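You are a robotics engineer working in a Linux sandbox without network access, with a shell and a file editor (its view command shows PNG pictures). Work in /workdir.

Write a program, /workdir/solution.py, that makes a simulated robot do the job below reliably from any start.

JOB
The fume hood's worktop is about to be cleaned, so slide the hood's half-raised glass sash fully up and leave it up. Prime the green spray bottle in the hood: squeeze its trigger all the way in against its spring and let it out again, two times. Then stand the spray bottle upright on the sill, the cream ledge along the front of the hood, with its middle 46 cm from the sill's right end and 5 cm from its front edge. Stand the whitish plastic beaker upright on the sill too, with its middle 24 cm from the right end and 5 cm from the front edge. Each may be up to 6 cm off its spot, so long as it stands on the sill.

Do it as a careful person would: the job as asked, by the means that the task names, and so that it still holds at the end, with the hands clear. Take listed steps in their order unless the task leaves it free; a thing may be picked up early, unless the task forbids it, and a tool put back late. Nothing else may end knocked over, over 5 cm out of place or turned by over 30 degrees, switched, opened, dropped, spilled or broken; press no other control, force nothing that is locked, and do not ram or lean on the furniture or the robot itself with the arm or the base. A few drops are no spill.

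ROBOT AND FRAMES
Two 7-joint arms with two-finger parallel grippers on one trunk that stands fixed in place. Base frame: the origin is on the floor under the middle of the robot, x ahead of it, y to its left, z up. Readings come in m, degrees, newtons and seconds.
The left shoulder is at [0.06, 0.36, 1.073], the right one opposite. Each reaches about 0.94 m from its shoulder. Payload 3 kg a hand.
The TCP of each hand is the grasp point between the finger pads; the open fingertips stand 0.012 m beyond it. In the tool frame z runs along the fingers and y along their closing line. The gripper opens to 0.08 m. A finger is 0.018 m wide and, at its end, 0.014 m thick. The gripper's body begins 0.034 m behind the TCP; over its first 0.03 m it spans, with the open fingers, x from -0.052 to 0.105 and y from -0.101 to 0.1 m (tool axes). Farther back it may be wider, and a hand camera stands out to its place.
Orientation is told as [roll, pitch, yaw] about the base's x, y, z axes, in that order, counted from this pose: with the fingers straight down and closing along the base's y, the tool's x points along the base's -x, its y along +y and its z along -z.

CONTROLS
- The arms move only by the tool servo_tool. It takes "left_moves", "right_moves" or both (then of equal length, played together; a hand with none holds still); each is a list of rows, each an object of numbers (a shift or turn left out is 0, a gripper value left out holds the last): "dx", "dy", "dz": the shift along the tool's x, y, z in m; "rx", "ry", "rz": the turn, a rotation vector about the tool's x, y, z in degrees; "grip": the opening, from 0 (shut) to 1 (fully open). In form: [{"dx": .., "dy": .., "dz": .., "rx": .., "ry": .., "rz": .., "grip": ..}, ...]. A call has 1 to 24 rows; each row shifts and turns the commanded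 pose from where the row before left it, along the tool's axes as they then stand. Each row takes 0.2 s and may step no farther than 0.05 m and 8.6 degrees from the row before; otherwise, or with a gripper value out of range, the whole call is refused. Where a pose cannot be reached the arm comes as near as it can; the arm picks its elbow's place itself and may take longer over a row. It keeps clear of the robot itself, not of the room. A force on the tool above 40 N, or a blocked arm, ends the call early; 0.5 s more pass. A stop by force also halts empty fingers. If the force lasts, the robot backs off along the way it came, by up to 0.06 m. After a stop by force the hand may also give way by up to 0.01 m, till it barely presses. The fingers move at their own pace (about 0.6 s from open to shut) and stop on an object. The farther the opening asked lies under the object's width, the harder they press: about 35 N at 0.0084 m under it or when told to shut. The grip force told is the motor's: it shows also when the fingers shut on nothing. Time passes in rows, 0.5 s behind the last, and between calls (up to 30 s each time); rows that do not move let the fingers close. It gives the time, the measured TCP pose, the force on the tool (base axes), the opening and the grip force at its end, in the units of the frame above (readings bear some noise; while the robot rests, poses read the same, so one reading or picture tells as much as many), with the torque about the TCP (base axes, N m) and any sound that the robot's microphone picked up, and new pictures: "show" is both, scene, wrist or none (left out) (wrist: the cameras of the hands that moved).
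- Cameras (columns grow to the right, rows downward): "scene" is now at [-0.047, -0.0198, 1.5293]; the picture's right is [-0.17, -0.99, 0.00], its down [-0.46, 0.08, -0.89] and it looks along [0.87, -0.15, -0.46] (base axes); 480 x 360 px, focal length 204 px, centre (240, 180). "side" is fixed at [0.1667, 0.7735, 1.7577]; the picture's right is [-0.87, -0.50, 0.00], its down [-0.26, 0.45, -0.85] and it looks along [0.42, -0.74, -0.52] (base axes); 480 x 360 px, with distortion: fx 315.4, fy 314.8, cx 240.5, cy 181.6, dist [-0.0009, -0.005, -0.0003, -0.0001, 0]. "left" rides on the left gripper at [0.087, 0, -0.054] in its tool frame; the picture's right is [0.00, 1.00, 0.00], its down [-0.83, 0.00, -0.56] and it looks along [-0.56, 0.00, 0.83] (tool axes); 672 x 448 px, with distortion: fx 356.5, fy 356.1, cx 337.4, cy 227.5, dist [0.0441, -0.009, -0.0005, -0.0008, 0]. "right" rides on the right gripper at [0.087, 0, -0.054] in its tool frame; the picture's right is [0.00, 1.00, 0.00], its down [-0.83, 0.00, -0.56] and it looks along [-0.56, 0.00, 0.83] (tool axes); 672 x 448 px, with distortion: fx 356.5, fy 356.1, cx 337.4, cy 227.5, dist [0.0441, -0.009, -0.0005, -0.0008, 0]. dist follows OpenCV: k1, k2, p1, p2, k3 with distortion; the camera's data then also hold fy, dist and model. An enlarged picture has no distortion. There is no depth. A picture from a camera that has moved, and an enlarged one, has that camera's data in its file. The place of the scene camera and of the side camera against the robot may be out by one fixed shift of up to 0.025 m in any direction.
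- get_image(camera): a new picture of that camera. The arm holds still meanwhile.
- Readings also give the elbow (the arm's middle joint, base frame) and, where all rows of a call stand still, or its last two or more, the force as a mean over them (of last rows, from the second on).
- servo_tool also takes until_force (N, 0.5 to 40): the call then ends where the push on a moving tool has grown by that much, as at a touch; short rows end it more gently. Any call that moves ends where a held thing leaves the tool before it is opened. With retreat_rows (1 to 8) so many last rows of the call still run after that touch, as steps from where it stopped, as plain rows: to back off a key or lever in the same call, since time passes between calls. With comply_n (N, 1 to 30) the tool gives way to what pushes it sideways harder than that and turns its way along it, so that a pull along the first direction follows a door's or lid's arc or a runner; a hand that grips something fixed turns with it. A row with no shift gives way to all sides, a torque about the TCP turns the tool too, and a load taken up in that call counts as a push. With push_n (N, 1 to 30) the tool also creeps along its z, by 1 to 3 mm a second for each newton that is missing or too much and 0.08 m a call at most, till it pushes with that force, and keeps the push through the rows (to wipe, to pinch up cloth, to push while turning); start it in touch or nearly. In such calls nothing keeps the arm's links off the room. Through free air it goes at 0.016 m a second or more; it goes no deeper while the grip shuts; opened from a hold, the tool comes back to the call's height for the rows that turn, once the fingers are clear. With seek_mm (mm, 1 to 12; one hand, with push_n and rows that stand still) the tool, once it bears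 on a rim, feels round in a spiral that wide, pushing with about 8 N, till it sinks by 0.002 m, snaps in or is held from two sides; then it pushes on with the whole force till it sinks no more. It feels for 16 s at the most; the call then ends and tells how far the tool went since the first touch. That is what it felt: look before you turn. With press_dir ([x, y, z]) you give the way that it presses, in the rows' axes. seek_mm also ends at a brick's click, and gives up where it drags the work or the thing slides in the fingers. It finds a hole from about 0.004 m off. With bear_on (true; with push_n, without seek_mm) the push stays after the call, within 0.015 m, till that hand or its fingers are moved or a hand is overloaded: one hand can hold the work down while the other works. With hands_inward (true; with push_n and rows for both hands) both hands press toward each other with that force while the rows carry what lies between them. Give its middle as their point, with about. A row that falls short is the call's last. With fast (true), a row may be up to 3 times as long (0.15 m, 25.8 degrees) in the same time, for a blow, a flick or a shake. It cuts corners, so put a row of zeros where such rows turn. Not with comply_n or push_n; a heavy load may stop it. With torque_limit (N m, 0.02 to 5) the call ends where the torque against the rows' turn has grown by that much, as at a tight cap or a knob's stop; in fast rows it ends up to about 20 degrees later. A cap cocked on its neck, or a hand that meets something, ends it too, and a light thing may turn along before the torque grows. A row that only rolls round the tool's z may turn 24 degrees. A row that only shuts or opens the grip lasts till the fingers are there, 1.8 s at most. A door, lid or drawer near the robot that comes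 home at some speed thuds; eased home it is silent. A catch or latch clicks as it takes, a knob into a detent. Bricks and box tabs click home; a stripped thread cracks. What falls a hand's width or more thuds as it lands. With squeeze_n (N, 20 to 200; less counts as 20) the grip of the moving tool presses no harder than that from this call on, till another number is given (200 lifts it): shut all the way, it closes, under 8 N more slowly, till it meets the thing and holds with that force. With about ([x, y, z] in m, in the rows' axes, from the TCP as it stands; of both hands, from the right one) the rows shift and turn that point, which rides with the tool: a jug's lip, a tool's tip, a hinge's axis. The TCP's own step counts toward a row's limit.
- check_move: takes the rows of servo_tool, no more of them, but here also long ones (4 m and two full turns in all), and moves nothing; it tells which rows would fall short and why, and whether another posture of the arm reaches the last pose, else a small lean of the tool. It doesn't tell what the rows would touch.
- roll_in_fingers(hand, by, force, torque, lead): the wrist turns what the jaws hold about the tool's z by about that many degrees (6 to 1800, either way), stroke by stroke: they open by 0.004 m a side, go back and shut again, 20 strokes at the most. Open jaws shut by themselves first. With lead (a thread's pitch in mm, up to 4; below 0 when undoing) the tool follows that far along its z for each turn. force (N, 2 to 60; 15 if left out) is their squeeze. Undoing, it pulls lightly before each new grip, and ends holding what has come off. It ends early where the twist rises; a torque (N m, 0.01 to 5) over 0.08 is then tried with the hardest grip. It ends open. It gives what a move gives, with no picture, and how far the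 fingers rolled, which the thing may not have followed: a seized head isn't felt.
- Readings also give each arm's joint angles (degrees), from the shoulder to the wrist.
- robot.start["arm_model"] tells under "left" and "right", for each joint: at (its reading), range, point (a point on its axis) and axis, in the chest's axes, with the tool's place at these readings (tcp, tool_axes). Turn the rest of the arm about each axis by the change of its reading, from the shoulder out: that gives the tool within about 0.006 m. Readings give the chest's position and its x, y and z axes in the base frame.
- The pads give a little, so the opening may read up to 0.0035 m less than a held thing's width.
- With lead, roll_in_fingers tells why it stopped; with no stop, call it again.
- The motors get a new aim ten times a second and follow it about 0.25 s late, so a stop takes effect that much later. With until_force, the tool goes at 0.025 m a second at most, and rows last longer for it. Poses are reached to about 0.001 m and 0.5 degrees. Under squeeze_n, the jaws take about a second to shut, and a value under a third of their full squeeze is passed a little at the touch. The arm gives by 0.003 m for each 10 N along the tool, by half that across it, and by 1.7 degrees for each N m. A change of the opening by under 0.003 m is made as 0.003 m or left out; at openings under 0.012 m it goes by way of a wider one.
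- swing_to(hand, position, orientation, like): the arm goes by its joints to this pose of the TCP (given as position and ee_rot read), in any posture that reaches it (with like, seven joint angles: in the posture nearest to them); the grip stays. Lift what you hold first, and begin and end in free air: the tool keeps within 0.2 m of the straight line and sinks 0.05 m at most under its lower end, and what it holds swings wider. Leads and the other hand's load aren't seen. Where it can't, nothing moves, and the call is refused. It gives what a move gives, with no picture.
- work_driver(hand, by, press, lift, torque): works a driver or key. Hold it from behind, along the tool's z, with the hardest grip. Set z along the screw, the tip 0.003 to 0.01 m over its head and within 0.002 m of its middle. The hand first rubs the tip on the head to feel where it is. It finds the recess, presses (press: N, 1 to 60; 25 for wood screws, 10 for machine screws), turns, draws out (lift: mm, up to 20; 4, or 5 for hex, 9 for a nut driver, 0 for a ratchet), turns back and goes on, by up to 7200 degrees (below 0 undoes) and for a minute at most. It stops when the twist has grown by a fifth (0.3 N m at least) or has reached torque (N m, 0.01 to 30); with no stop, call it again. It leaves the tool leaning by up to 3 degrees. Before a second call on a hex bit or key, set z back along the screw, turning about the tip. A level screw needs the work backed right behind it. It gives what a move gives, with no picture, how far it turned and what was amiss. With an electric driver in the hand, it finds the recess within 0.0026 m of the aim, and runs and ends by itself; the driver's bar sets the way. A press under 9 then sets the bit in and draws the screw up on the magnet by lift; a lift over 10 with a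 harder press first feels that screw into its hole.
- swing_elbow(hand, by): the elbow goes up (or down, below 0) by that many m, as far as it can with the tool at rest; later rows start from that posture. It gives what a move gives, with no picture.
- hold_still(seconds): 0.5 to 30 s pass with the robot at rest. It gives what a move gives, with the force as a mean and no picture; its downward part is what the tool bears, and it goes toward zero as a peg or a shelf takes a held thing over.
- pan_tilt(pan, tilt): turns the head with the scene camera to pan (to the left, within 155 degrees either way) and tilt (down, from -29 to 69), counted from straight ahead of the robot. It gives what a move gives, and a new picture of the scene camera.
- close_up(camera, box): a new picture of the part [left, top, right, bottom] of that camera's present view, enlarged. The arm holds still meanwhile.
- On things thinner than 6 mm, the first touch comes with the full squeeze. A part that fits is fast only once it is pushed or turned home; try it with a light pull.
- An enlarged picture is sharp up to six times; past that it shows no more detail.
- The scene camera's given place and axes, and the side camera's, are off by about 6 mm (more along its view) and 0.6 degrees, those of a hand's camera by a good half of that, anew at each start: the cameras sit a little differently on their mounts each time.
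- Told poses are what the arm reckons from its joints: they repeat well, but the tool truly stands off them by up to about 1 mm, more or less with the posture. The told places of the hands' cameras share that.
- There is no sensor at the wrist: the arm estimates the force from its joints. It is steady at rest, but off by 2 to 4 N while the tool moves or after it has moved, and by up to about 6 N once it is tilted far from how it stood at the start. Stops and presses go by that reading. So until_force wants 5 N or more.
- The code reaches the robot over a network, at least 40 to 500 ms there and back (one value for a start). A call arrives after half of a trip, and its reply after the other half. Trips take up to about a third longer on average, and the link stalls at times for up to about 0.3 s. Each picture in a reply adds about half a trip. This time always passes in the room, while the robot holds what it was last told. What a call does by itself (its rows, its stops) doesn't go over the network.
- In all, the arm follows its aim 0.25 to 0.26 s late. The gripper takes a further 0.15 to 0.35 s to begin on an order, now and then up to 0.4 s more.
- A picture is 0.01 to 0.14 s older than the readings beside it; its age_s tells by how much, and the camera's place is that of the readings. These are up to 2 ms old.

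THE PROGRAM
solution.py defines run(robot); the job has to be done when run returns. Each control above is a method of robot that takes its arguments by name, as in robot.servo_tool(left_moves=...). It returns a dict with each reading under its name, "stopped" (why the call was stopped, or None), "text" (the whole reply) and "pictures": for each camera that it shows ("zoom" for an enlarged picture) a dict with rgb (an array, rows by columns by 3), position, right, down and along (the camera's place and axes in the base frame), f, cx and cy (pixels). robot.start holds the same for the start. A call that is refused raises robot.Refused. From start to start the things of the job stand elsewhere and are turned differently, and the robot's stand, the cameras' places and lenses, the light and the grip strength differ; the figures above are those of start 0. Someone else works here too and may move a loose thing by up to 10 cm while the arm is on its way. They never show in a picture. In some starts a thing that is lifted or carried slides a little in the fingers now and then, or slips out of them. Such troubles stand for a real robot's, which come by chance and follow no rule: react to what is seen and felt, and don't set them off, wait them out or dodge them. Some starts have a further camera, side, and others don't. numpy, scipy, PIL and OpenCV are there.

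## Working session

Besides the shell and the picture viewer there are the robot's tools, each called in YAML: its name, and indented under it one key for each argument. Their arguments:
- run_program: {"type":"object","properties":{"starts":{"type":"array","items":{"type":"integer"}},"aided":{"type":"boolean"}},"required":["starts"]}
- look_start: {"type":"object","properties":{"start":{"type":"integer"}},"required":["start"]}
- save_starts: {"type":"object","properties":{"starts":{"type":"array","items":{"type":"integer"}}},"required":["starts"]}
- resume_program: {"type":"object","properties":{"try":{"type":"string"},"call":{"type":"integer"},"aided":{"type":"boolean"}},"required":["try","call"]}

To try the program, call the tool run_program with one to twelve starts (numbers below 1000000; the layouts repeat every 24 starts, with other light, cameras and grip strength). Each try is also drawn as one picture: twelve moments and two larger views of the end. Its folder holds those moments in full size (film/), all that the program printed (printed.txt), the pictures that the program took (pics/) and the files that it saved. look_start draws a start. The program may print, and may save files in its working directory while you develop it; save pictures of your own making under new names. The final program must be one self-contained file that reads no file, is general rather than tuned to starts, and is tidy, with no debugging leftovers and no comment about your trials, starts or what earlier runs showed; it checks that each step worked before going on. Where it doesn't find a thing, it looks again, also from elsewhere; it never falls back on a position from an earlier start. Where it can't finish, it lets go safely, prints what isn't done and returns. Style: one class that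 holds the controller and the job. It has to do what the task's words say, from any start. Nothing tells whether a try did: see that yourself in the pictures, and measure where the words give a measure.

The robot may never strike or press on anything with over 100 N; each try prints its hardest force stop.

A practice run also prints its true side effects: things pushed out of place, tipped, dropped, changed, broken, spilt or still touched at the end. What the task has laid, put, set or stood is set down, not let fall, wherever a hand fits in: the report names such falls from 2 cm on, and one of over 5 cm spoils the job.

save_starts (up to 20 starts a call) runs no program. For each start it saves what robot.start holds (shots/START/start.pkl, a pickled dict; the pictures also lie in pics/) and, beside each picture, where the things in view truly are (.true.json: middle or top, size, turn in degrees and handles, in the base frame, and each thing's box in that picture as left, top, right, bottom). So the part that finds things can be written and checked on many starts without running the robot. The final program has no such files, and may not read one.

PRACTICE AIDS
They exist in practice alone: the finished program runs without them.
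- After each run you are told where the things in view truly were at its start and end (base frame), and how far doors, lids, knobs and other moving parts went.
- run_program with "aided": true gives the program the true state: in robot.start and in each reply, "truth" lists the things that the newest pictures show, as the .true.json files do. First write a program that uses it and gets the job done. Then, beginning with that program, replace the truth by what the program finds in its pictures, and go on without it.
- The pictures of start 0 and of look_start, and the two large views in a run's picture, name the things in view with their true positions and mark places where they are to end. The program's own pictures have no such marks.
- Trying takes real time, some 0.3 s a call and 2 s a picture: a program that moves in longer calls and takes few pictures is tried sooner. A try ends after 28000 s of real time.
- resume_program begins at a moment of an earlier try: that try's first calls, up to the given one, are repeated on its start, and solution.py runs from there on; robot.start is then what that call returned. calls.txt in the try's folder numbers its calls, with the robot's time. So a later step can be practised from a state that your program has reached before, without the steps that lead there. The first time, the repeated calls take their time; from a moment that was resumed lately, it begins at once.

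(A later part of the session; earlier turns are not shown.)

run_program:
  starts: [48,49,52,55,57,60,62,63,65,67,69,70]
  aided: true

```text
start 48: the program ran to its end; ended at 140 s after 79 calls; force stops 0; side effects: none; picture: runs/011_start48/film.png
truly, at the start (base frame, m): hood sash middle [0.76, 0.25, 1.601], slid to 0.24 (shut 0.0, open 0.4); bench cleaner bottle middle [0.874, -0.131, 1.009], turned 9.0 degrees; bench cleaner bottle trigger middle [0.843, -0.135, 1.077], turned to -0.0 degrees (shut 0.0, open 20.0); hood sill top [0.764, 0.15, 0.918], turned -90.0 degrees; plastic beaker middle [0.834, 0.058, 0.945], turned -90.0 degrees; hood light switch middle [0.691, -0.323, 1.403], turned to 8.0 degrees (shut -8.0, open 8.0); hood fan switch middle [0.691, -0.347, 1.403], turned to 8.0 degrees (shut -8.0, open 8.0)
truly, at the end (base frame, m): hood sash middle [0.76, 0.25, 1.801], slid to 0.44 (shut 0.0, open 0.4); bench cleaner bottle middle [0.756, 0.194, 1.03], turned 85.0 degrees; bench cleaner bottle trigger middle [0.754, 0.163, 1.098], turned to -0.0 degrees (shut 0.0, open 20.0); hood sill top [0.764, 0.15, 0.918], turned -90.0 degrees; plastic beaker middle [0.753, -0.013, 0.965], turned -88.0 degrees; water feed hose middle [0.885, 0.186, 0.997]; pink sill note middle [0.748, 0.371, 0.917], turned -90.0 degrees; mantle cord middle [0.767, -0.018, 0.85]; steel cannula middle [0.756, 0.425, 0.923], turned -84.0 degrees
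truly, parts that move: hood sash slides from 0 (shut) to 400 (open) mm: 240 at the start, 240 to 440 on the way, 440 at the end; bench cleaner bottle trigger turns from 0 (shut) to 20 (open) degrees: -0 at the start, -0 to 20 on the way, -0 at the end; hood light switch turns from -8 (shut) to 8 (open) degrees: 8 at the start, 8 to 8 on the way, 8 at the end; hood fan switch turns from -8 (shut) to 8 (open) degrees: 8 at the start, 8 to 8 on the way, 8 at the end; nitrogen knob turns from 0 (shut) to 180 (open) degrees: 0 at the start, 0 to 0 on the way, 0 at the end; mantle socket switch turns from -8 (shut) to 8 (open) degrees: 1 at the start, -9.3 to 9.4 on the way, -0.6 at the end; side clamp screw turns from 0 (shut) to 180 (open) degrees: 0 at the start, 0 to 0 on the way, 0 at the end; desiccator stopcock turns from 0 (shut) to 90 (open) degrees: 0 at the start, 0 to 0 on the way, 0 at the end
The job is done.
cpu 27 calls 79 t 139.6

start 49: the program ran to its end; ended at 168 s after 74 calls; force stops 0; side effects: none; picture: runs/011_start49/film.png
truly, at the start (base frame, m): hood sash middle [0.76, 0.15, 1.601], slid to 0.24 (shut 0.0, open 0.4); bench cleaner bottle middle [0.87, -0.23, 1.009], turned -26.0 degrees; bench cleaner bottle trigger middle [0.843, -0.217, 1.077], turned to -0.0 degrees (shut 0.0, open 20.0); hood sill top [0.764, 0.05, 0.918], turned -90.0 degrees; plastic beaker middle [0.834, -0.042, 0.945], turned -90.0 degrees
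truly, at the end (base frame, m): hood sash middle [0.76, 0.15, 1.801], slid to 0.44 (shut 0.0, open 0.4); bench cleaner bottle middle [0.87, -0.23, 1.009], turned -26.0 degrees; bench cleaner bottle trigger middle [0.843, -0.217, 1.077], turned to -0.0 degrees (shut 0.0, open 20.0); hood sill top [0.764, 0.05, 0.918], turned -90.0 degrees; plastic beaker middle [0.834, -0.042, 0.945], turned -90.0 degrees; nitrogen knob middle [0.665, -0.428, 1.177], turned to 0.0 degrees (shut 0.0, open 180.0); red marker middle [0.897, -0.145, 0.903], turned -92.0 degrees; mantle socket switch middle [0.691, -0.41, 0.959], turned to 5.3 degrees (shut -8.0, open 8.0); red cooling bath middle [0.962, -0.057, 0.947], turned -90.0 degrees; hood light switch middle [0.691, -0.423, 1.403], turned to 8.0 degrees (shut -8.0, open 8.0); mantle cord middle [0.767, -0.118, 0.85]; white stirring rod middle [0.947, -0.163, 0.9], turned -93.0 degrees; side clamp screw middle [0.98, 0.058, 1.072], turned to 0.0 degrees (shut 0.0, open 180.0); water feed hose middle [0.885, 0.086, 0.997]; hood fan switch middle [0.691, -0.447, 1.403], turned to 8.0 degrees (shut -8.0, open 8.0); water pump middle [0.957, -0.039, 0.946], turned -90.0 degrees
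truly, parts that move: hood sash slides from 0 (shut) to 400 (open) mm: 240 at the start, 240 to 440 on the way, 440 at the end; bench cleaner bottle trigger turns from 0 (shut) to 20 (open) degrees: -0 at the start, -0 to -0 on the way, -0 at the end; nitrogen knob turns from 0 (shut) to 180 (open) degrees: 0 at the start, 0 to 0 on the way, 0 at the end; hood light switch turns from -8 (shut) to 8 (open) degrees: 8 at the start, 8 to 8 on the way, 8 at the end; hood fan switch turns from -8 (shut) to 8 (open) degrees: 8 at the start, 8 to 8 on the way, 8 at the end; mantle socket switch turns from -8 (shut) to 8 (open) degrees: 1.7 at the start, -14.1 to 10 on the way, 5.3 at the end; side clamp screw turns from 0 (shut) to 180 (open) degrees: 0 at the start, 0 to 0 on the way, 0 at the end
Stopped because the trigger was squeezed only 0 times. Not done: priming the spray bottle, standing the spray bottle on the sill, standing the beaker on the sill, checking the spray bottle's place.
cpu 87 calls 74 t 167.9

start 52: the program ran to its end; ended at 140 s after 67 calls; force stops 0; side effects: none; picture: runs/011_start52/film.png
truly, at the start (base frame, m): hood sash middle [0.71, 0.15, 1.601], slid to 0.24 (shut 0.0, open 0.4); bench cleaner bottle middle [0.802, -0.23, 1.009], turned 6.0 degrees; bench cleaner bottle trigger middle [0.772, -0.233, 1.077], turned to -0.0 degrees (shut 0.0, open 20.0); hood sill top [0.714, 0.05, 0.918], turned -90.0 degrees; plastic beaker middle [0.784, -0.042, 0.945], turned -90.0 degrees; pink sash note middle [0.705, 0.177, 1.364], turned -90.0 degrees; hood light switch middle [0.641, -0.423, 1.403], turned to 8.0 degrees (shut -8.0, open 8.0)
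truly, at the end (base frame, m): hood sash middle [0.71, 0.15, 1.801], slid to 0.44 (shut 0.0, open 0.4); bench cleaner bottle middle [0.702, 0.087, 1.03], turned 80.0 degrees; bench cleaner bottle trigger middle [0.696, 0.057, 1.098], turned to -0.0 degrees (shut 0.0, open 20.0); hood sill top [0.714, 0.05, 0.918], turned -90.0 degrees; plastic beaker middle [0.703, -0.117, 0.965], turned -98.0 degrees; water feed hose middle [0.835, 0.086, 0.997]; mantle cord middle [0.717, -0.118, 0.85]; pink sill note middle [0.698, 0.271, 0.917], turned -90.0 degrees; steel cannula middle [0.706, 0.325, 0.923], turned -84.0 degrees
truly, parts that move: hood sash slides from 0 (shut) to 400 (open) mm: 240 at the start, 240 to 440 on the way, 440 at the end; bench cleaner bottle trigger turns from 0 (shut) to 20 (open) degrees: -0 at the start, -0 to 20 on the way, -0 at the end; hood light switch turns from -8 (shut) to 8 (open) degrees: 8 at the start, 8 to 8 on the way, 8 at the end; nitrogen knob turns from 0 (shut) to 180 (open) degrees: 0 at the start, 0 to 0 on the way, 0 at the end; hood fan switch turns from -8 (shut) to 8 (open) degrees: 8 at the start, 8 to 8 on the way, 8 at the end; mantle socket switch turns from -8 (shut) to 8 (open) degrees: -2.8 at the start, -9.8 to 8.9 on the way, 5.5 at the end; side clamp screw turns from 0 (shut) to 180 (open) degrees: 0 at the start, 0 to 0 on the way, 0 at the end; side clamp slides from -143 (shut) to 352 (open) mm: -0 at the start, -0 to -0 on the way, -0 at the end
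The job is done.
cpu 20 calls 67 t 139.6

start 55: the program ran to its end; ended at 166 s after 89 calls; force stops 0; side effects: none; picture: runs/011_start55/film.png
truly, at the start (base frame, m): hood sash middle [0.759, 0.2, 1.601], slid to 0.24 (shut 0.0, open 0.4); bench cleaner bottle middle [0.888, -0.196, 1.009], turned 146.0 degrees; bench cleaner bottle trigger middle [0.913, -0.213, 1.077], turned to -0.0 degrees (shut 0.0, open 20.0); hood sill top [0.764, 0.1, 0.918], turned -90.0 degrees; plastic beaker middle [0.834, 0.008, 0.945], turned -90.0 degrees
truly, at the end (base frame, m): hood sash middle [0.759, 0.2, 1.801], slid to 0.44 (shut 0.0, open 0.4); bench cleaner bottle middle [0.756, 0.145, 1.03], turned 89.0 degrees; bench cleaner bottle trigger middle [0.755, 0.114, 1.098], turned to -0.0 degrees (shut 0.0, open 20.0); hood sill top [0.764, 0.1, 0.918], turned -90.0 degrees; plastic beaker middle [0.756, -0.066, 0.965], turned -89.0 degrees; water feed hose middle [0.885, 0.136, 0.997]; pink sill note middle [0.748, 0.321, 0.917], turned -90.0 degrees; mantle cord middle [0.767, -0.068, 0.85]; steel cannula middle [0.756, 0.375, 0.923], turned -83.0 degrees
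truly, parts that move: hood sash slides from 0 (shut) to 400 (open) mm: 240 at the start, 240 to 440 on the way, 440 at the end; bench cleaner bottle trigger turns from 0 (shut) to 20 (open) degrees: -0 at the start, -0 to 20 on the way, -0 at the end; nitrogen knob turns from 0 (shut) to 180 (open) degrees: 0 at the start, 0 to 0 on the way, 0 at the end; hood light switch turns from -8 (shut) to 8 (open) degrees: 8 at the start, 8 to 8 on the way, 8 at the end; hood fan switch turns from -8 (shut) to 8 (open) degrees: 8 at the start, 8 to 8 on the way, 8 at the end; mantle socket switch turns from -8 (shut) to 8 (open) degrees: -7.9 at the start, -11.9 to 10.9 on the way, -3.9 at the end; side clamp screw turns from 0 (shut) to 180 (open) degrees: 0 at the start, 0 to 0 on the way, 0 at the end; desiccator stopcock turns from 0 (shut) to 90 (open) degrees: 0 at the start, 0 to 0 on the way, 0 at the end
The job is done.
cpu 30 calls 89 t 165.6

start 57: the program ran to its end; ended at 121 s after 68 calls; force stops 0; side effects: none; picture: runs/011_start57/film.png
truly, at the start (base frame, m): hood sash middle [0.709, 0.15, 1.601], slid to 0.24 (shut 0.0, open 0.4); bench cleaner bottle middle [0.841, -0.246, 1.009], turned -165.0 degrees; bench cleaner bottle trigger middle [0.871, -0.238, 1.077], turned to -0.0 degrees (shut 0.0, open 20.0); hood sill top [0.714, 0.05, 0.918], turned -90.0 degrees; plastic beaker middle [0.784, -0.042, 0.945], turned -90.0 degrees; hood light switch middle [0.641, -0.423, 1.403], turned to 8.0 degrees (shut -8.0, open 8.0)
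truly, at the end (base frame, m): hood sash middle [0.709, 0.15, 1.801], slid to 0.44 (shut 0.0, open 0.4); bench cleaner bottle middle [0.71, 0.115, 1.03], turned -100.0 degrees; bench cleaner bottle trigger middle [0.715, 0.145, 1.098], turned to -0.0 degrees (shut 0.0, open 20.0); hood sill top [0.714, 0.05, 0.918], turned -90.0 degrees; plastic beaker middle [0.707, -0.123, 0.965], turned -100.0 degrees; water feed hose middle [0.835, 0.086, 0.997]; mantle cord middle [0.717, -0.118, 0.85]; pink sill note middle [0.698, 0.271, 0.917], turned -90.0 degrees; steel cannula middle [0.706, 0.325, 0.923], turned -83.0 degrees
truly, parts that move: hood sash slides from 0 (shut) to 400 (open) mm: 240 at the start, 240 to 440 on the way, 440 at the end; bench cleaner bottle trigger turns from 0 (shut) to 20 (open) degrees: -0 at the start, -0 to 20 on the way, -0 at the end; hood light switch turns from -8 (shut) to 8 (open) degrees: 8 at the start, 8 to 8 on the way, 8 at the end; nitrogen knob turns from 0 (shut) to 180 (open) degrees: 0 at the start, 0 to 0 on the way, 0 at the end; hood fan switch turns from -8 (shut) to 8 (open) degrees: 8 at the start, 8 to 8 on the way, 8 at the end; mantle socket switch turns from -8 (shut) to 8 (open) degrees: 8.8 at the start, -9.5 to 8.9 on the way, 1.1 at the end; side clamp screw turns from 0 (shut) to 180 (open) degrees: 0 at the start, 0 to 0 on the way, 0 at the end; side clamp slides from -143 (shut) to 352 (open) mm: -0 at the start, -0 to -0 on the way, -0 at the end
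The job is done.
cpu 24 calls 68 t 120.7

start 60: the program ran to its end; ended at 162 s after 74 calls; force stops 0; side effects: none; picture: runs/011_start60/film.png
truly, at the start (base frame, m): hood sash middle [0.709, 0.2, 1.601], slid to 0.24 (shut 0.0, open 0.4); bench cleaner bottle middle [0.806, -0.188, 1.009], turned -37.0 degrees; bench cleaner bottle trigger middle [0.782, -0.17, 1.077], turned to -0.0 degrees (shut 0.0, open 20.0); hood sill top [0.714, 0.1, 0.918], turned -90.0 degrees; plastic beaker middle [0.784, 0.008, 0.945], turned -90.0 degrees; hood light switch middle [0.641, -0.373, 1.403], turned to 8.0 degrees (shut -8.0, open 8.0); pink sash note middle [0.705, 0.228, 1.364], turned -90.0 degrees; hood fan switch middle [0.641, -0.397, 1.403], turned to 8.0 degrees (shut -8.0, open 8.0)
truly, at the end (base frame, m): hood sash middle [0.709, 0.2, 1.801], slid to 0.44 (shut 0.0, open 0.4); bench cleaner bottle middle [0.806, -0.188, 1.009], turned -37.0 degrees; bench cleaner bottle trigger middle [0.782, -0.17, 1.077], turned to -0.0 degrees (shut 0.0, open 20.0); hood sill top [0.714, 0.1, 0.918], turned -90.0 degrees; plastic beaker middle [0.784, 0.008, 0.945], turned -90.0 degrees; nitrogen knob middle [0.615, -0.378, 1.177], turned to 0.0 degrees (shut 0.0, open 180.0); red marker middle [0.847, -0.095, 0.903], turned -92.0 degrees; red cooling bath middle [0.912, -0.007, 0.947], turned -90.0 degrees; side clamp screw middle [0.93, 0.109, 1.072], turned to 0.0 degrees (shut 0.0, open 180.0); mantle cord middle [0.717, -0.068, 0.85]; water feed hose middle [0.835, 0.136, 0.997]; white stirring rod middle [0.897, -0.113, 0.9], turned -93.0 degrees; mantle socket switch middle [0.641, -0.36, 0.959], turned to -2.4 degrees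 (shut -8.0, open 8.0); water pump middle [0.907, 0.011, 0.946], turned -90.0 degrees; hood light switch middle [0.641, -0.373, 1.403], turned to 8.0 degrees (shut -8.0, open 8.0); desiccator tube middle [0.752, -0.263, 0.848]
truly, parts that move: hood sash slides from 0 (shut) to 400 (open) mm: 240 at the start, 240 to 440 on the way, 440 at the end; bench cleaner bottle trigger turns from 0 (shut) to 20 (open) degrees: -0 at the start, -0 to -0 on the way, -0 at the end; hood light switch turns from -8 (shut) to 8 (open) degrees: 8 at the start, 8 to 8 on the way, 8 at the end; hood fan switch turns from -8 (shut) to 8 (open) degrees: 8 at the start, 8 to 8 on the way, 8 at the end; nitrogen knob turns from 0 (shut) to 180 (open) degrees: 0 at the start, 0 to 0 on the way, 0 at the end; mantle socket switch turns from -8 (shut) to 8 (open) degrees: -7.7 at the start, -11.6 to 9.8 on the way, -2.4 at the end; side clamp screw turns from 0 (shut) to 180 (open) degrees: 0 at the start, 0 to 0 on the way, 0 at the end
Stopped because the trigger was squeezed only 0 times. Not done: priming the spray bottle, standing the spray bottle on the sill, standing the beaker on the sill, checking the spray bottle's place.
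cpu 89 calls 74 t 162.3

start 62: the program ran to its end; ended at 156 s after 74 calls; force stops 0; side effects: none; picture: runs/011_start62/film.png
truly, at the start (base frame, m): hood sash middle [0.71, 0.25, 1.601], slid to 0.24 (shut 0.0, open 0.4); bench cleaner bottle middle [0.815, -0.158, 1.009], turned -8.0 degrees; bench cleaner bottle trigger middle [0.784, -0.154, 1.077], turned to -0.0 degrees (shut 0.0, open 20.0); hood sill top [0.714, 0.15, 0.918], turned -90.0 degrees; plastic beaker middle [0.784, 0.058, 0.945], turned -90.0 degrees; hood light switch middle [0.641, -0.323, 1.403], turned to 8.0 degrees (shut -8.0, open 8.0); hood fan switch middle [0.641, -0.347, 1.403], turned to 8.0 degrees (shut -8.0, open 8.0); pink sash note middle [0.705, 0.277, 1.364], turned -90.0 degrees
truly, at the end (base frame, m): hood sash middle [0.71, 0.25, 1.801], slid to 0.44 (shut 0.0, open 0.4); bench cleaner bottle middle [0.815, -0.158, 1.009], turned -8.0 degrees; bench cleaner bottle trigger middle [0.784, -0.154, 1.077], turned to -0.0 degrees (shut 0.0, open 20.0); hood sill top [0.714, 0.15, 0.918], turned -90.0 degrees; plastic beaker middle [0.784, 0.058, 0.945], turned -90.0 degrees; nitrogen knob middle [0.615, -0.328, 1.177], turned to 0.0 degrees (shut 0.0, open 180.0); mantle socket switch middle [0.641, -0.31, 0.959], turned to -8.8 degrees (shut -8.0, open 8.0); hood light switch middle [0.641, -0.323, 1.403], turned to 8.0 degrees (shut -8.0, open 8.0); red marker middle [0.847, -0.045, 0.903], turned -92.0 degrees; hood fan switch middle [0.641, -0.347, 1.403], turned to 8.0 degrees (shut -8.0, open 8.0); mantle plug middle [0.639, -0.343, 0.944], turned -90.0 degrees; mantle cord middle [0.717, -0.018, 0.85]; white stirring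 rod middle [0.897, -0.063, 0.9], turned -93.0 degrees; red cooling bath middle [0.912, 0.043, 0.947], turned -90.0 degrees; desiccator tube middle [0.752, -0.213, 0.848]; side clamp screw middle [0.93, 0.158, 1.072], turned to 0.0 degrees (shut 0.0, open 180.0)
truly, parts that move: hood sash slides from 0 (shut) to 400 (open) mm: 240 at the start, 240 to 440 on the way, 440 at the end; bench cleaner bottle trigger turns from 0 (shut) to 20 (open) degrees: -0 at the start, -0 to -0 on the way, -0 at the end; hood light switch turns from -8 (shut) to 8 (open) degrees: 8 at the start, 8 to 8 on the way, 8 at the end; hood fan switch turns from -8 (shut) to 8 (open) degrees: 8 at the start, 8 to 8 on the way, 8 at the end; nitrogen knob turns from 0 (shut) to 180 (open) degrees: 0 at the start, 0 to 0 on the way, 0 at the end; mantle socket switch turns from -8 (shut) to 8 (open) degrees: 1.1 at the start, -9.3 to 12 on the way, -8.8 at the end; side clamp screw turns from 0 (shut) to 180 (open) degrees: 0 at the start, 0 to 0 on the way, 0 at the end
Stopped because the trigger was squeezed only 0 times. Not done: priming the spray bottle, standing the spray bottle on the sill, standing the beaker on the sill, checking the spray bottle's place.
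cpu 86 calls 74 t 156.3

start 63: the program ran to its end; ended at 159 s after 78 calls; force stops 0; side effects: none; picture: runs/011_start63/film.png
truly, at the start (base frame, m): hood sash middle [0.659, 0.2, 1.601], slid to 0.24 (shut 0.0, open 0.4); bench cleaner bottle middle [0.775, -0.192, 1.009], turned 138.0 degrees; bench cleaner bottle trigger middle [0.798, -0.212, 1.077], turned to -0.0 degrees (shut 0.0, open 20.0); hood sill top [0.664, 0.1, 0.918], turned -90.0 degrees; plastic beaker middle [0.734, 0.008, 0.945], turned -90.0 degrees; hood light switch middle [0.591, -0.373, 1.403], turned to 8.0 degrees (shut -8.0, open 8.0); pink sash note middle [0.655, 0.228, 1.364], turned -90.0 degrees; hood fan switch middle [0.591, -0.397, 1.403], turned to 8.0 degrees (shut -8.0, open 8.0)
truly, at the end (base frame, m): hood sash middle [0.659, 0.2, 1.801], slid to 0.44 (shut 0.0, open 0.4); bench cleaner bottle middle [0.654, 0.144, 1.03], turned 87.0 degrees; bench cleaner bottle trigger middle [0.652, 0.114, 1.098], turned to -0.0 degrees (shut 0.0, open 20.0); hood sill top [0.664, 0.1, 0.918], turned -90.0 degrees; plastic beaker middle [0.655, -0.076, 0.965], turned -89.0 degrees; water feed hose middle [0.785, 0.136, 0.997]; mantle cord middle [0.667, -0.068, 0.85]; pink sill note middle [0.648, 0.321, 0.917], turned -90.0 degrees; pink sash note middle [0.655, 0.228, 1.564], turned -90.0 degrees; steel cannula middle [0.656, 0.375, 0.923], turned -83.0 degrees
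truly, parts that move: hood sash slides from 0 (shut) to 400 (open) mm: 240 at the start, 240 to 440 on the way, 440 at the end; bench cleaner bottle trigger turns from 0 (shut) to 20 (open) degrees: -0 at the start, -0 to 20 on the way, -0 at the end; hood light switch turns from -8 (shut) to 8 (open) degrees: 8 at the start, 8 to 8 on the way, 8 at the end; hood fan switch turns from -8 (shut) to 8 (open) degrees: 8 at the start, 8 to 8 on the way, 8 at the end; nitrogen knob turns from 0 (shut) to 180 (open) degrees: 0 at the start, 0 to 0 on the way, 0 at the end; mantle socket switch turns from -8 (shut) to 8 (open) degrees: 2.2 at the start, -13.7 to 8.7 on the way, -1.9 at the end; side clamp screw turns from 0 (shut) to 180 (open) degrees: 0 at the start, 0 to 0 on the way, 0 at the end; desiccator stopcock turns from 0 (shut) to 90 (open) degrees: 0 at the start, 0 to 0 on the way, 0 at the end
The job is done.
cpu 31 calls 78 t 158.5

start 65: the program ran to its end; ended at 150 s after 79 calls; force stops 0; side effects: none; picture: runs/011_start65/film.png
truly, at the start (base frame, m): hood sash middle [0.809, 0.25, 1.601], slid to 0.24 (shut 0.0, open 0.4); bench cleaner bottle middle [0.921, -0.145, 1.009], turned 18.0 degrees; bench cleaner bottle trigger middle [0.892, -0.154, 1.077], turned to -0.0 degrees (shut 0.0, open 20.0); hood sill top [0.814, 0.15, 0.918], turned -90.0 degrees; plastic beaker middle [0.884, 0.058, 0.945], turned -90.0 degrees
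truly, at the end (base frame, m): hood sash middle [0.809, 0.25, 1.801], slid to 0.44 (shut 0.0, open 0.4); bench cleaner bottle middle [0.808, 0.193, 1.03], turned 84.0 degrees; bench cleaner bottle trigger middle [0.805, 0.162, 1.098], turned to -0.0 degrees (shut 0.0, open 20.0); hood sill top [0.814, 0.15, 0.918], turned -90.0 degrees; plastic beaker middle [0.803, -0.016, 0.965], turned -91.0 degrees; water feed hose middle [0.935, 0.186, 0.997]; pink sill note middle [0.798, 0.371, 0.917], turned -90.0 degrees; mantle cord middle [0.817, -0.018, 0.85]; steel cannula middle [0.806, 0.425, 0.923], turned -83.0 degrees
truly, parts that move: hood sash slides from 0 (shut) to 400 (open) mm: 240 at the start, 240 to 440 on the way, 440 at the end; bench cleaner bottle trigger turns from 0 (shut) to 20 (open) degrees: -0 at the start, -0 to 20 on the way, -0 at the end; nitrogen knob turns from 0 (shut) to 180 (open) degrees: 0 at the start, 0 to 0 on the way, 0 at the end; hood light switch turns from -8 (shut) to 8 (open) degrees: 8 at the start, 8 to 8 on the way, 8 at the end; hood fan switch turns from -8 (shut) to 8 (open) degrees: 8 at the start, 8 to 8 on the way, 8 at the end; mantle socket switch turns from -8 (shut) to 8 (open) degrees: 5.4 at the start, -8.8 to 10.7 on the way, -4.5 at the end; side clamp screw turns from 0 (shut) to 180 (open) degrees: 0 at the start, 0 to 0 on the way, 0 at the end; desiccator stopcock turns from 0 (shut) to 90 (open) degrees: 0 at the start, 0 to 0 on the way, 0 at the end
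The job is done.
cpu 29 calls 79 t 149.7

start 67: the program ran to its end; ended at 182 s after 75 calls; force stops 0; side effects: none; picture: runs/011_start67/film.png
truly, at the start (base frame, m): hood sash middle [0.609, 0.35, 1.601], slid to 0.24 (shut 0.0, open 0.4); bench cleaner bottle middle [0.698, -0.029, 1.009], turned -12.0 degrees; bench cleaner bottle trigger middle [0.668, -0.023, 1.077], turned to -0.0 degrees (shut 0.0, open 20.0); hood sill top [0.614, 0.25, 0.918], turned -90.0 degrees; plastic beaker middle [0.684, 0.158, 0.945], turned -90.0 degrees; hood light switch middle [0.541, -0.223, 1.403], turned to 8.0 degrees (shut -8.0, open 8.0); hood fan switch middle [0.541, -0.247, 1.403], turned to 8.0 degrees (shut -8.0, open 8.0); nitrogen knob middle [0.515, -0.228, 1.177], turned to 0.0 degrees (shut 0.0, open 180.0); pink sash note middle [0.605, 0.378, 1.364], turned -90.0 degrees
truly, at the end (base frame, m): hood sash middle [0.609, 0.35, 1.801], slid to 0.44 (shut 0.0, open 0.4); bench cleaner bottle middle [0.698, -0.029, 1.009], turned -12.0 degrees; bench cleaner bottle trigger middle [0.668, -0.023, 1.077], turned to -0.0 degrees (shut 0.0, open 20.0); hood sill top [0.614, 0.25, 0.918], turned -90.0 degrees; plastic beaker middle [0.684, 0.158, 0.945], turned -90.0 degrees; nitrogen knob middle [0.515, -0.228, 1.177], turned to 0.0 degrees (shut 0.0, open 180.0); mantle socket switch middle [0.541, -0.21, 0.959], turned to -1.3 degrees (shut -8.0, open 8.0); hood light switch middle [0.541, -0.223, 1.403], turned to 8.0 degrees (shut -8.0, open 8.0); hood fan switch middle [0.541, -0.247, 1.403], turned to 8.0 degrees (shut -8.0, open 8.0); red marker middle [0.747, 0.055, 0.903], turned -92.0 degrees; mantle plug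 middle [0.539, -0.243, 0.944], turned -90.0 degrees; pink sash note middle [0.605, 0.378, 1.564], turned -90.0 degrees; mantle cord middle [0.617, 0.082, 0.85]; desiccator tube middle [0.652, -0.113, 0.848]; white stirring rod middle [0.797, 0.037, 0.9], turned -93.0 degrees; red cooling bath middle [0.812, 0.143, 0.947], turned -90.0 degrees
truly, parts that move: hood sash slides from 0 (shut) to 400 (open) mm: 240 at the start, 240 to 440 on the way, 440 at the end; bench cleaner bottle trigger turns from 0 (shut) to 20 (open) degrees: -0 at the start, -0 to -0 on the way, -0 at the end; hood light switch turns from -8 (shut) to 8 (open) degrees: 8 at the start, 8 to 8 on the way, 8 at the end; hood fan switch turns from -8 (shut) to 8 (open) degrees: 8 at the start, 8 to 8 on the way, 8 at the end; nitrogen knob turns from 0 (shut) to 180 (open) degrees: 0 at the start, 0 to 0 on the way, 0 at the end; mantle socket switch turns from -8 (shut) to 8 (open) degrees: 5.8 at the start, -10.6 to 13.8 on the way, -1.3 at the end; side clamp screw turns from 0 (shut) to 180 (open) degrees: 0 at the start, 0 to 0 on the way, 0 at the end
Stopped because the trigger was squeezed only 0 times. Not done: priming the spray bottle, standing the spray bottle on the sill, standing the beaker on the sill, checking the spray bottle's place.
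cpu 91 calls 75 t 182.0

start 69: the program ran to its end; ended at 136 s after 80 calls; force stops 0; side effects: none; picture: runs/011_start69/film.png
truly, at the start (base frame, m): hood sash middle [0.66, 0.3, 1.601], slid to 0.24 (shut 0.0, open 0.4); bench cleaner bottle middle [0.737, -0.124, 1.009], turned -5.0 degrees; bench cleaner bottle trigger middle [0.707, -0.126, 1.076], turned to -0.0 degrees (shut 0.0, open 20.0); hood sill top [0.664, 0.2, 0.918], turned -90.0 degrees; plastic beaker middle [0.734, 0.108, 0.945], turned -90.0 degrees; hood light switch middle [0.591, -0.273, 1.403], turned to 8.0 degrees (shut -8.0, open 8.0); hood fan switch middle [0.591, -0.297, 1.403], turned to 8.0 degrees (shut -8.0, open 8.0); pink sash note middle [0.655, 0.327, 1.364], turned -90.0 degrees; nitrogen knob middle [0.565, -0.278, 1.177], turned to 0.0 degrees (shut 0.0, open 180.0)
truly, at the end (base frame, m): hood sash middle [0.66, 0.3, 1.801], slid to 0.44 (shut 0.0, open 0.4); bench cleaner bottle middle [0.653, 0.244, 1.03], turned 82.0 degrees; bench cleaner bottle trigger middle [0.649, 0.213, 1.098], turned to -0.0 degrees (shut 0.0, open 20.0); hood sill top [0.664, 0.2, 0.918], turned -90.0 degrees; plastic beaker middle [0.654, 0.033, 0.965], turned -88.0 degrees; pink sash note middle [0.655, 0.327, 1.564], turned -90.0 degrees; water feed hose middle [0.785, 0.236, 0.997]; pink sill note middle [0.648, 0.421, 0.917], turned -90.0 degrees; mantle cord middle [0.667, 0.032, 0.85]; steel cannula middle [0.656, 0.475, 0.923], turned -84.0 degrees
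truly, parts that move: hood sash slides from 0 (shut) to 400 (open) mm: 240 at the start, 240 to 440 on the way, 440 at the end; bench cleaner bottle trigger turns from 0 (shut) to 20 (open) degrees: -0 at the start, -0 to 20 on the way, -0 at the end; hood light switch turns from -8 (shut) to 8 (open) degrees: 8 at the start, 8 to 8 on the way, 8 at the end; hood fan switch turns from -8 (shut) to 8 (open) degrees: 8 at the start, 8 to 8 on the way, 8 at the end; nitrogen knob turns from 0 (shut) to 180 (open) degrees: 0 at the start, 0 to 0 on the way, 0 at the end; mantle socket switch turns from -8 (shut) to 8 (open) degrees: 0.4 at the start, -11.2 to 9.5 on the way, -9.3 at the end; side clamp screw turns from 0 (shut) to 180 (open) degrees: 0 at the start, 0 to 0 on the way, 0 at the end; desiccator stopcock turns from 0 (shut) to 90 (open) degrees: 0 at the start, 0 to 0 on the way, 0 at the end
The job is done.
cpu 27 calls 80 t 136.2

start 70: the program ran to its end; ended at 150 s after 88 calls; force stops 1, the hardest at 40 N; side effects: back beaker tipped; spray is still touched; spray trigger is still touched; picture: runs/011_start70/film.png
truly, at the start (base frame, m): hood sash middle [0.678, -0.396, 1.601], slid to 0.24 (shut 0.0, open 0.4); bench cleaner bottle middle [0.479, -0.772, 1.009], turned 128.0 degrees; hood sill top [0.611, -0.47, 0.918], turned -135.0 degrees; plastic beaker middle [0.596, -0.584, 0.945], turned -135.0 degrees
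truly, at the end (base frame, m): hood sash middle [0.678, -0.396, 1.801], slid to 0.44 (shut 0.0, open 0.4); bench cleaner bottle middle [0.498, -0.345, 1.109], turned -126.0 degrees; bench cleaner bottle trigger middle [0.522, -0.329, 1.178], turned to -0.0 degrees (shut 0.0, open 20.0); hood sill top [0.611, -0.47, 0.918], turned -135.0 degrees; plastic beaker middle [0.679, -0.538, 0.941], turned 127.0 degrees; water feed hose middle [0.747, -0.536, 0.993]; pink sill note middle [0.756, -0.302, 0.917], turned -135.0 degrees; side clamp screw middle [0.77, -0.616, 1.072], turned to 0.0 degrees (shut 0.0, open 180.0); mantle cord middle [0.498, -0.586, 0.85]; steel cannula middle [0.8, -0.269, 0.923], turned -128.0 degrees; side clamp middle [0.814, -0.568, 1.072], slid to -0.0 (shut -0.143, open 0.352); mantle plus key middle [0.804, -0.377, 0.935], slid to -0.0 (shut 0.0, open 0.002); mantle minus key middle [0.804, -0.377, 0.922], slid to -0.0 (shut 0.0, open 0.002); blue retort stand middle [0.773, -0.539, 1.166], turned -135.0 degrees; side clamp jaw middle [0.864, -0.513, 1.072], slid to 0.0 (shut -0.005, open 0.009); mantle heat key middle [0.804, -0.377, 0.91], slid to -0.0 (shut 0.0, open 0.002)
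truly, parts that move: hood sash slides from 0 (shut) to 400 (open) mm: 240 at the start, 240 to 440 on the way, 440 at the end; nitrogen knob turns from 0 (shut) to 180 (open) degrees: 0 at the start, 0 to 0 on the way, 0 at the end; hood light switch turns from -8 (shut) to 8 (open) degrees: 8 at the start, 8 to 8 on the way, 8 at the end; hood fan switch turns from -8 (shut) to 8 (open) degrees: 8 at the start, 8 to 8 on the way, 8 at the end; mantle socket switch turns from -8 (shut) to 8 (open) degrees: -1.6 at the start, -10.3 to 5.2 on the way, -1.6 at the end; side clamp screw turns from 0 (shut) to 180 (open) degrees: 0 at the start, 0 to 0 on the way, 0 at the end; bench cleaner bottle trigger turns from 0 (shut) to 20 (open) degrees: -0 at the start, -0 to 20 on the way, -0 at the end; desiccator stopcock turns from 0 (shut) to 90 (open) degrees: 0 at the start, 0 to 0 on the way, 0 at the end
Stopped because the bottle is nowhere seen standing. Not done: standing the spray bottle on the sill, standing the beaker on the sill, checking the spray bottle's place.
cpu 25 calls 88 t 149.9
```

```bash
cd /workdir && sed -n 18,50p runs/011_start49/dev.txt | cut -c1-170; echo ......; tail -n 75 runs/011_start70/dev.txt | cut -c1-200
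```

```text
 13 t= 29.8 servo  1r [0.026 0.179 1.466] h-0 p0 F=[2 2 2] w=0.045 g=0.1   
 14 t= 31.1 servo  2r [-0.044  0.18   1.465] h-0 p-0 F=[2 2 2] w=0.045 g=0.0   
 15 PIC
       handle q0.82 0.97
       handle [0.0228 0.179  1.4671] err=[ 0. -6.  0.]
 16 t= 34.8 servo 12r [-0.094  0.219  1.162] h-5 p17 F=[3 2 2] w=0.08 g=0.1   
 17 PIC
       hood True [-3. -1.] -0.5
       bottle q0.87
       bottle: [0.17  0.129 0.896] n=154 lean=0.5 | true [0.175 0.129 0.896] n=155 tilt=0 err=[-4. -1. -0.] trig=-0.0
       beaker q0.73
       beaker: [0.126 0.321 0.896] n=0 lean=0.0 | true [0.13  0.32  0.896] n=-0 tilt=3 err=[-4.  1.  0.]
       plan bottle None
       plan bottle head
 18 t= 41.6 servo  5r [0.056 0.184 1.18 ] h-26 p30 F=[0 0 0] w=0.06 g=0.1   
 19 PIC
       bottle q0.43
       bottle: None | true [0.175 0.129 0.896] n=155 tilt=0 trig=-0.0
       bottle q0.45
       bottle: None | true [0.175 0.129 0.896] n=155 tilt=0 trig=-0.0
 20 PIC
       bottle q0.28
       bottle: None | true [0.175 0.129 0.896] n=155 tilt=0 trig=-0.0
       bottle q0.29
       bottle: None | true [0.175 0.129 0.896] n=155 tilt=0 trig=-0.0
 21 t= 48.0 servo  4r [-0.086  0.244  1.162] h-5 p17 F=[2 0 2] w=0.08 g=0.1   
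 22 PIC
       bottle q0.88
       bottle: [0.17  0.129 0.896] n=156 lean=0.8 | true [0.175 0.129 0.896] n=155 tilt=0 err=[-4.  0. -0.] trig=-0.0
       beaker q0.80
       beaker: [0.126 0.321 0.896] n=0 lean=0.0 | true [0.13  0.32  0.896] n=-0 tilt=3 err=[-4.  1.  0.]
       plan bottle None
       plan bottle head
......
 47 t= 85.5 servo  4r [0.141 0.118 1.035] h-16 p-0 F=[ 4 -2 -1] w=0.0485 g=0.0   
 48 t= 87.2 servo  5r [0.065 0.14  1.035] h-16 p-0 F=[ 2 -1 -3] w=0.0485 g=0.1   
 49 PIC
       bottle q0.86
       bottle: [0.142 0.121 0.896] n=46 lean=0.3 | true [0.142 0.12  0.896] n=47 tilt=0 err=[ 0.  1. -0.] trig=-0.0
       plan bottle trigger
 50 t= 89.6 servo  3r [0.067 0.186 1.068] h-32 p3 F=[ 3  0 -1] w=0.0799 g=0.2   
 51 PIC
       bottle q0.82
       bottle: [0.143 0.123 0.896] n=48 lean=0.5 | true [0.142 0.12  0.896] n=47 tilt=0 err=[ 1.  2. -0.] trig=-0.0
 52 t= 91.9 servo  4r [0.137 0.145 1.065] h-32 p3 F=[ 2  0 -2] w=0.0799 g=0.1   
 53 t= 93.6 servo  5r [0.153 0.134 1.064] h-32 p3 F=[ 1  0 -2] w=0.0799 g=0.0 [8]  
 54 PIC
       bottle q0.62
       bottle: [0.143 0.12  0.896] n=49 lean=0.3 | true [0.142 0.12  0.896] n=47 tilt=0 err=[ 0. -1. -0.] trig=-0.0
 55 t= 95.6 servo  2r [0.151 0.132 1.064] h-32 p3 F=[ 2 -1 -2] w=0.0799 g=0.0   
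 56 t= 96.7 servo  1r [0.151 0.132 1.064] h-32 p3 F=[ 2 -1 -2] w=0.0699 g=0.1 [200]  
 57 t= 98.7 servo  2r [0.148 0.127 1.064] h-32 p3 F=[2 0 1] w=0.0533 g=30.1   
 58 t= 99.6 servo  1r [0.148 0.127 1.064] h-32 p3 F=[2 0 1] w=0.0533 g=30.1   
 59 t=100.6 servo  2r [0.151 0.132 1.063] h-32 p3 F=[ 1 -1 -2] w=0.0799 g=0.1   
 60 t=101.5 servo  1r [0.151 0.132 1.063] h-32 p3 F=[ 1 -2 -2] w=0.0799 g=0.0   
 61 PIC
       bottle q0.58
       bottle: [0.145 0.119 0.896] n=48 lean=0.8 | true [0.142 0.119 0.896] n=48 tilt=0 err=[ 1. -1. -0.] trig=-0.0
 62 t=103.5 servo  1r [0.151 0.132 1.063] h-32 p3 F=[ 1 -1 -2] w=0.0699 g=0.0 [200]  
 63 t=105.1 servo  2r [0.148 0.127 1.064] h-32 p3 F=[ 3 -1 -2] w=0.0533 g=29.7   
 64 t=105.9 servo  1r [0.148 0.127 1.064] h-32 p3 F=[ 3 -1 -2] w=0.0533 g=30.4   
 65 t=107.5 servo  2r [0.151 0.132 1.064] h-32 p3 F=[ 1  0 -1] w=0.0799 g=0.0   
 66 t=108.3 servo  1r [0.151 0.131 1.064] h-32 p3 F=[1 1 0] w=0.0799 g=0.0   
 67 PIC
       bottle q0.61
       bottle: [0.141 0.12  0.896] n=51 lean=0.1 | true [0.141 0.121 0.896] n=50 tilt=0 err=[ 0. -1. -0.] trig=-0.0
 68 t=110.4 servo  1r [0.149 0.133 1.064] h-32 p3 F=[ 0  0 -1] w=0.0799 g=0.0   
 69 t=112.1 servo  5r [0.082 0.175 1.068] h-32 p3 F=[ 1  0 -2] w=0.0799 g=0.1   
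 70 t=113.9 servo  5r [-0.099  0.241  1.163] h-5 p17 F=[ 4  0 -2] w=0.0799 g=0.0   
 71 PIC
       bottle q0.78
       bottle: [0.139 0.124 0.896] n=50 lean=0.4 | true [0.141 0.121 0.896] n=50 tilt=0 err=[-2.  2. -0.] trig=-0.0
       beaker q0.79
       beaker: [0.126 0.319 0.896] n=0 lean=0.0 | true [0.131 0.315 0.896] n=-0 tilt=3 err=[-5.  3. -0.]
       plan bottle neck
 72 t=119.1 servo  6r [0.051 0.176 1.034] h-30 p-0 F=[ 1 -1 -3] w=0.0599 g=0.1   
 73 PIC
       bottle q0.85
       bottle: [0.14  0.124 0.896] n=50 lean=0.6 | true [0.141 0.121 0.896] n=50 tilt=0 err=[-0.  2. -0.] trig=-0.0
 74 t=121.5 servo  4r [0.121 0.135 1.034] h-31 p-0 F=[ 1 -1 -2] w=0.0599 g=0.1   
 75 t=123.1 servo  5r [0.138 0.125 1.034] h-30 p-0 F=[ 1  0 -2] w=0.0599 g=0.0 [8]  
 76 t=124.6 servo  1r [0.137 0.125 1.035] h-31 p-0 F=[ 0 -1  0] w=0.0348 g=29.9 [200]  
 77 t=130.8 servo 24r [0.044 0.369 1.076] h4 p0 F=[ 5 -2 -5] w=0.0352 g=29.9   
 78 t=133.7 servo  7r [0.05  0.459 1.076] h10 p0 F=[ 4 -2 -7] w=0.0352 g=29.9   
 79 t=136.6 servo 14r [0.05  0.459 1.059] h9 p-0 F=[ 6 -1 -6] w=0.0348 g=29.9 [6] stopped in row 12 (right hand): the force on the tool changed by as much as was asked; the commanded pose now  
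 80 t=137.9 servo  1r [0.05  0.459 1.06 ] h10 p-0 F=[ 5  0 -4] w=0.0477 g=0.1   
 81 t=138.9 servo  1r [0.049 0.459 1.057] h10 p-0 F=[ 4  1 -3] w=0.0477 g=0.3   
 82 t=140.6 servo  5r [-0.03   0.446  1.057] h10 p-0 F=[ 5 -1 -6] w=0.0477 g=0.0   
 83 t=142.2 servo  4r [-0.146  0.36   1.162] h7 p17 F=[ 5 -1 -9] w=0.0799 g=0.2   
 84 PIC
       bottle q-0.71
       bottle: None | true [-0.157  0.385  0.972] n=96 tilt=10 trig=-0.0
       bottle: None | true [-0.157  0.385  0.972] n=96 tilt=10 trig=-0.0
       beaker q0.29
       beaker: None | true [0.157 0.406 0.879] n=-0 tilt=64
 85 t=146.1 servo  4r [-0.048  0.268  1.127] h-20 p17 F=[ 2  1 -8] w=0.0799 g=0.0   
 86 PIC
       bottle q0.00
       bottle: None | true [-0.039  0.292  0.937] n=69 tilt=5 trig=-0.0
       bottle: None | true [-0.039  0.292  0.937] n=69 tilt=5 trig=-0.0
       beaker q0.34
       beaker: None | true [0.157 0.406 0.879] n=-0 tilt=64
 87 t=149.9 servo  4r [-0.097  0.382  1.183] h10 p22 F=[ 3 -1 -7] w=0.0799 g=0.1   
 88 PIC
       bottle q-0.79
       bottle: None | true [-0.106  0.407  0.991] n=99 tilt=9 trig=-0.0
       bottle: None | true [-0.106  0.407  0.991] n=99 tilt=9 trig=-0.0
       beaker q0.36
       beaker: None | true [0.157 0.406 0.879] n=-0 tilt=64
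```

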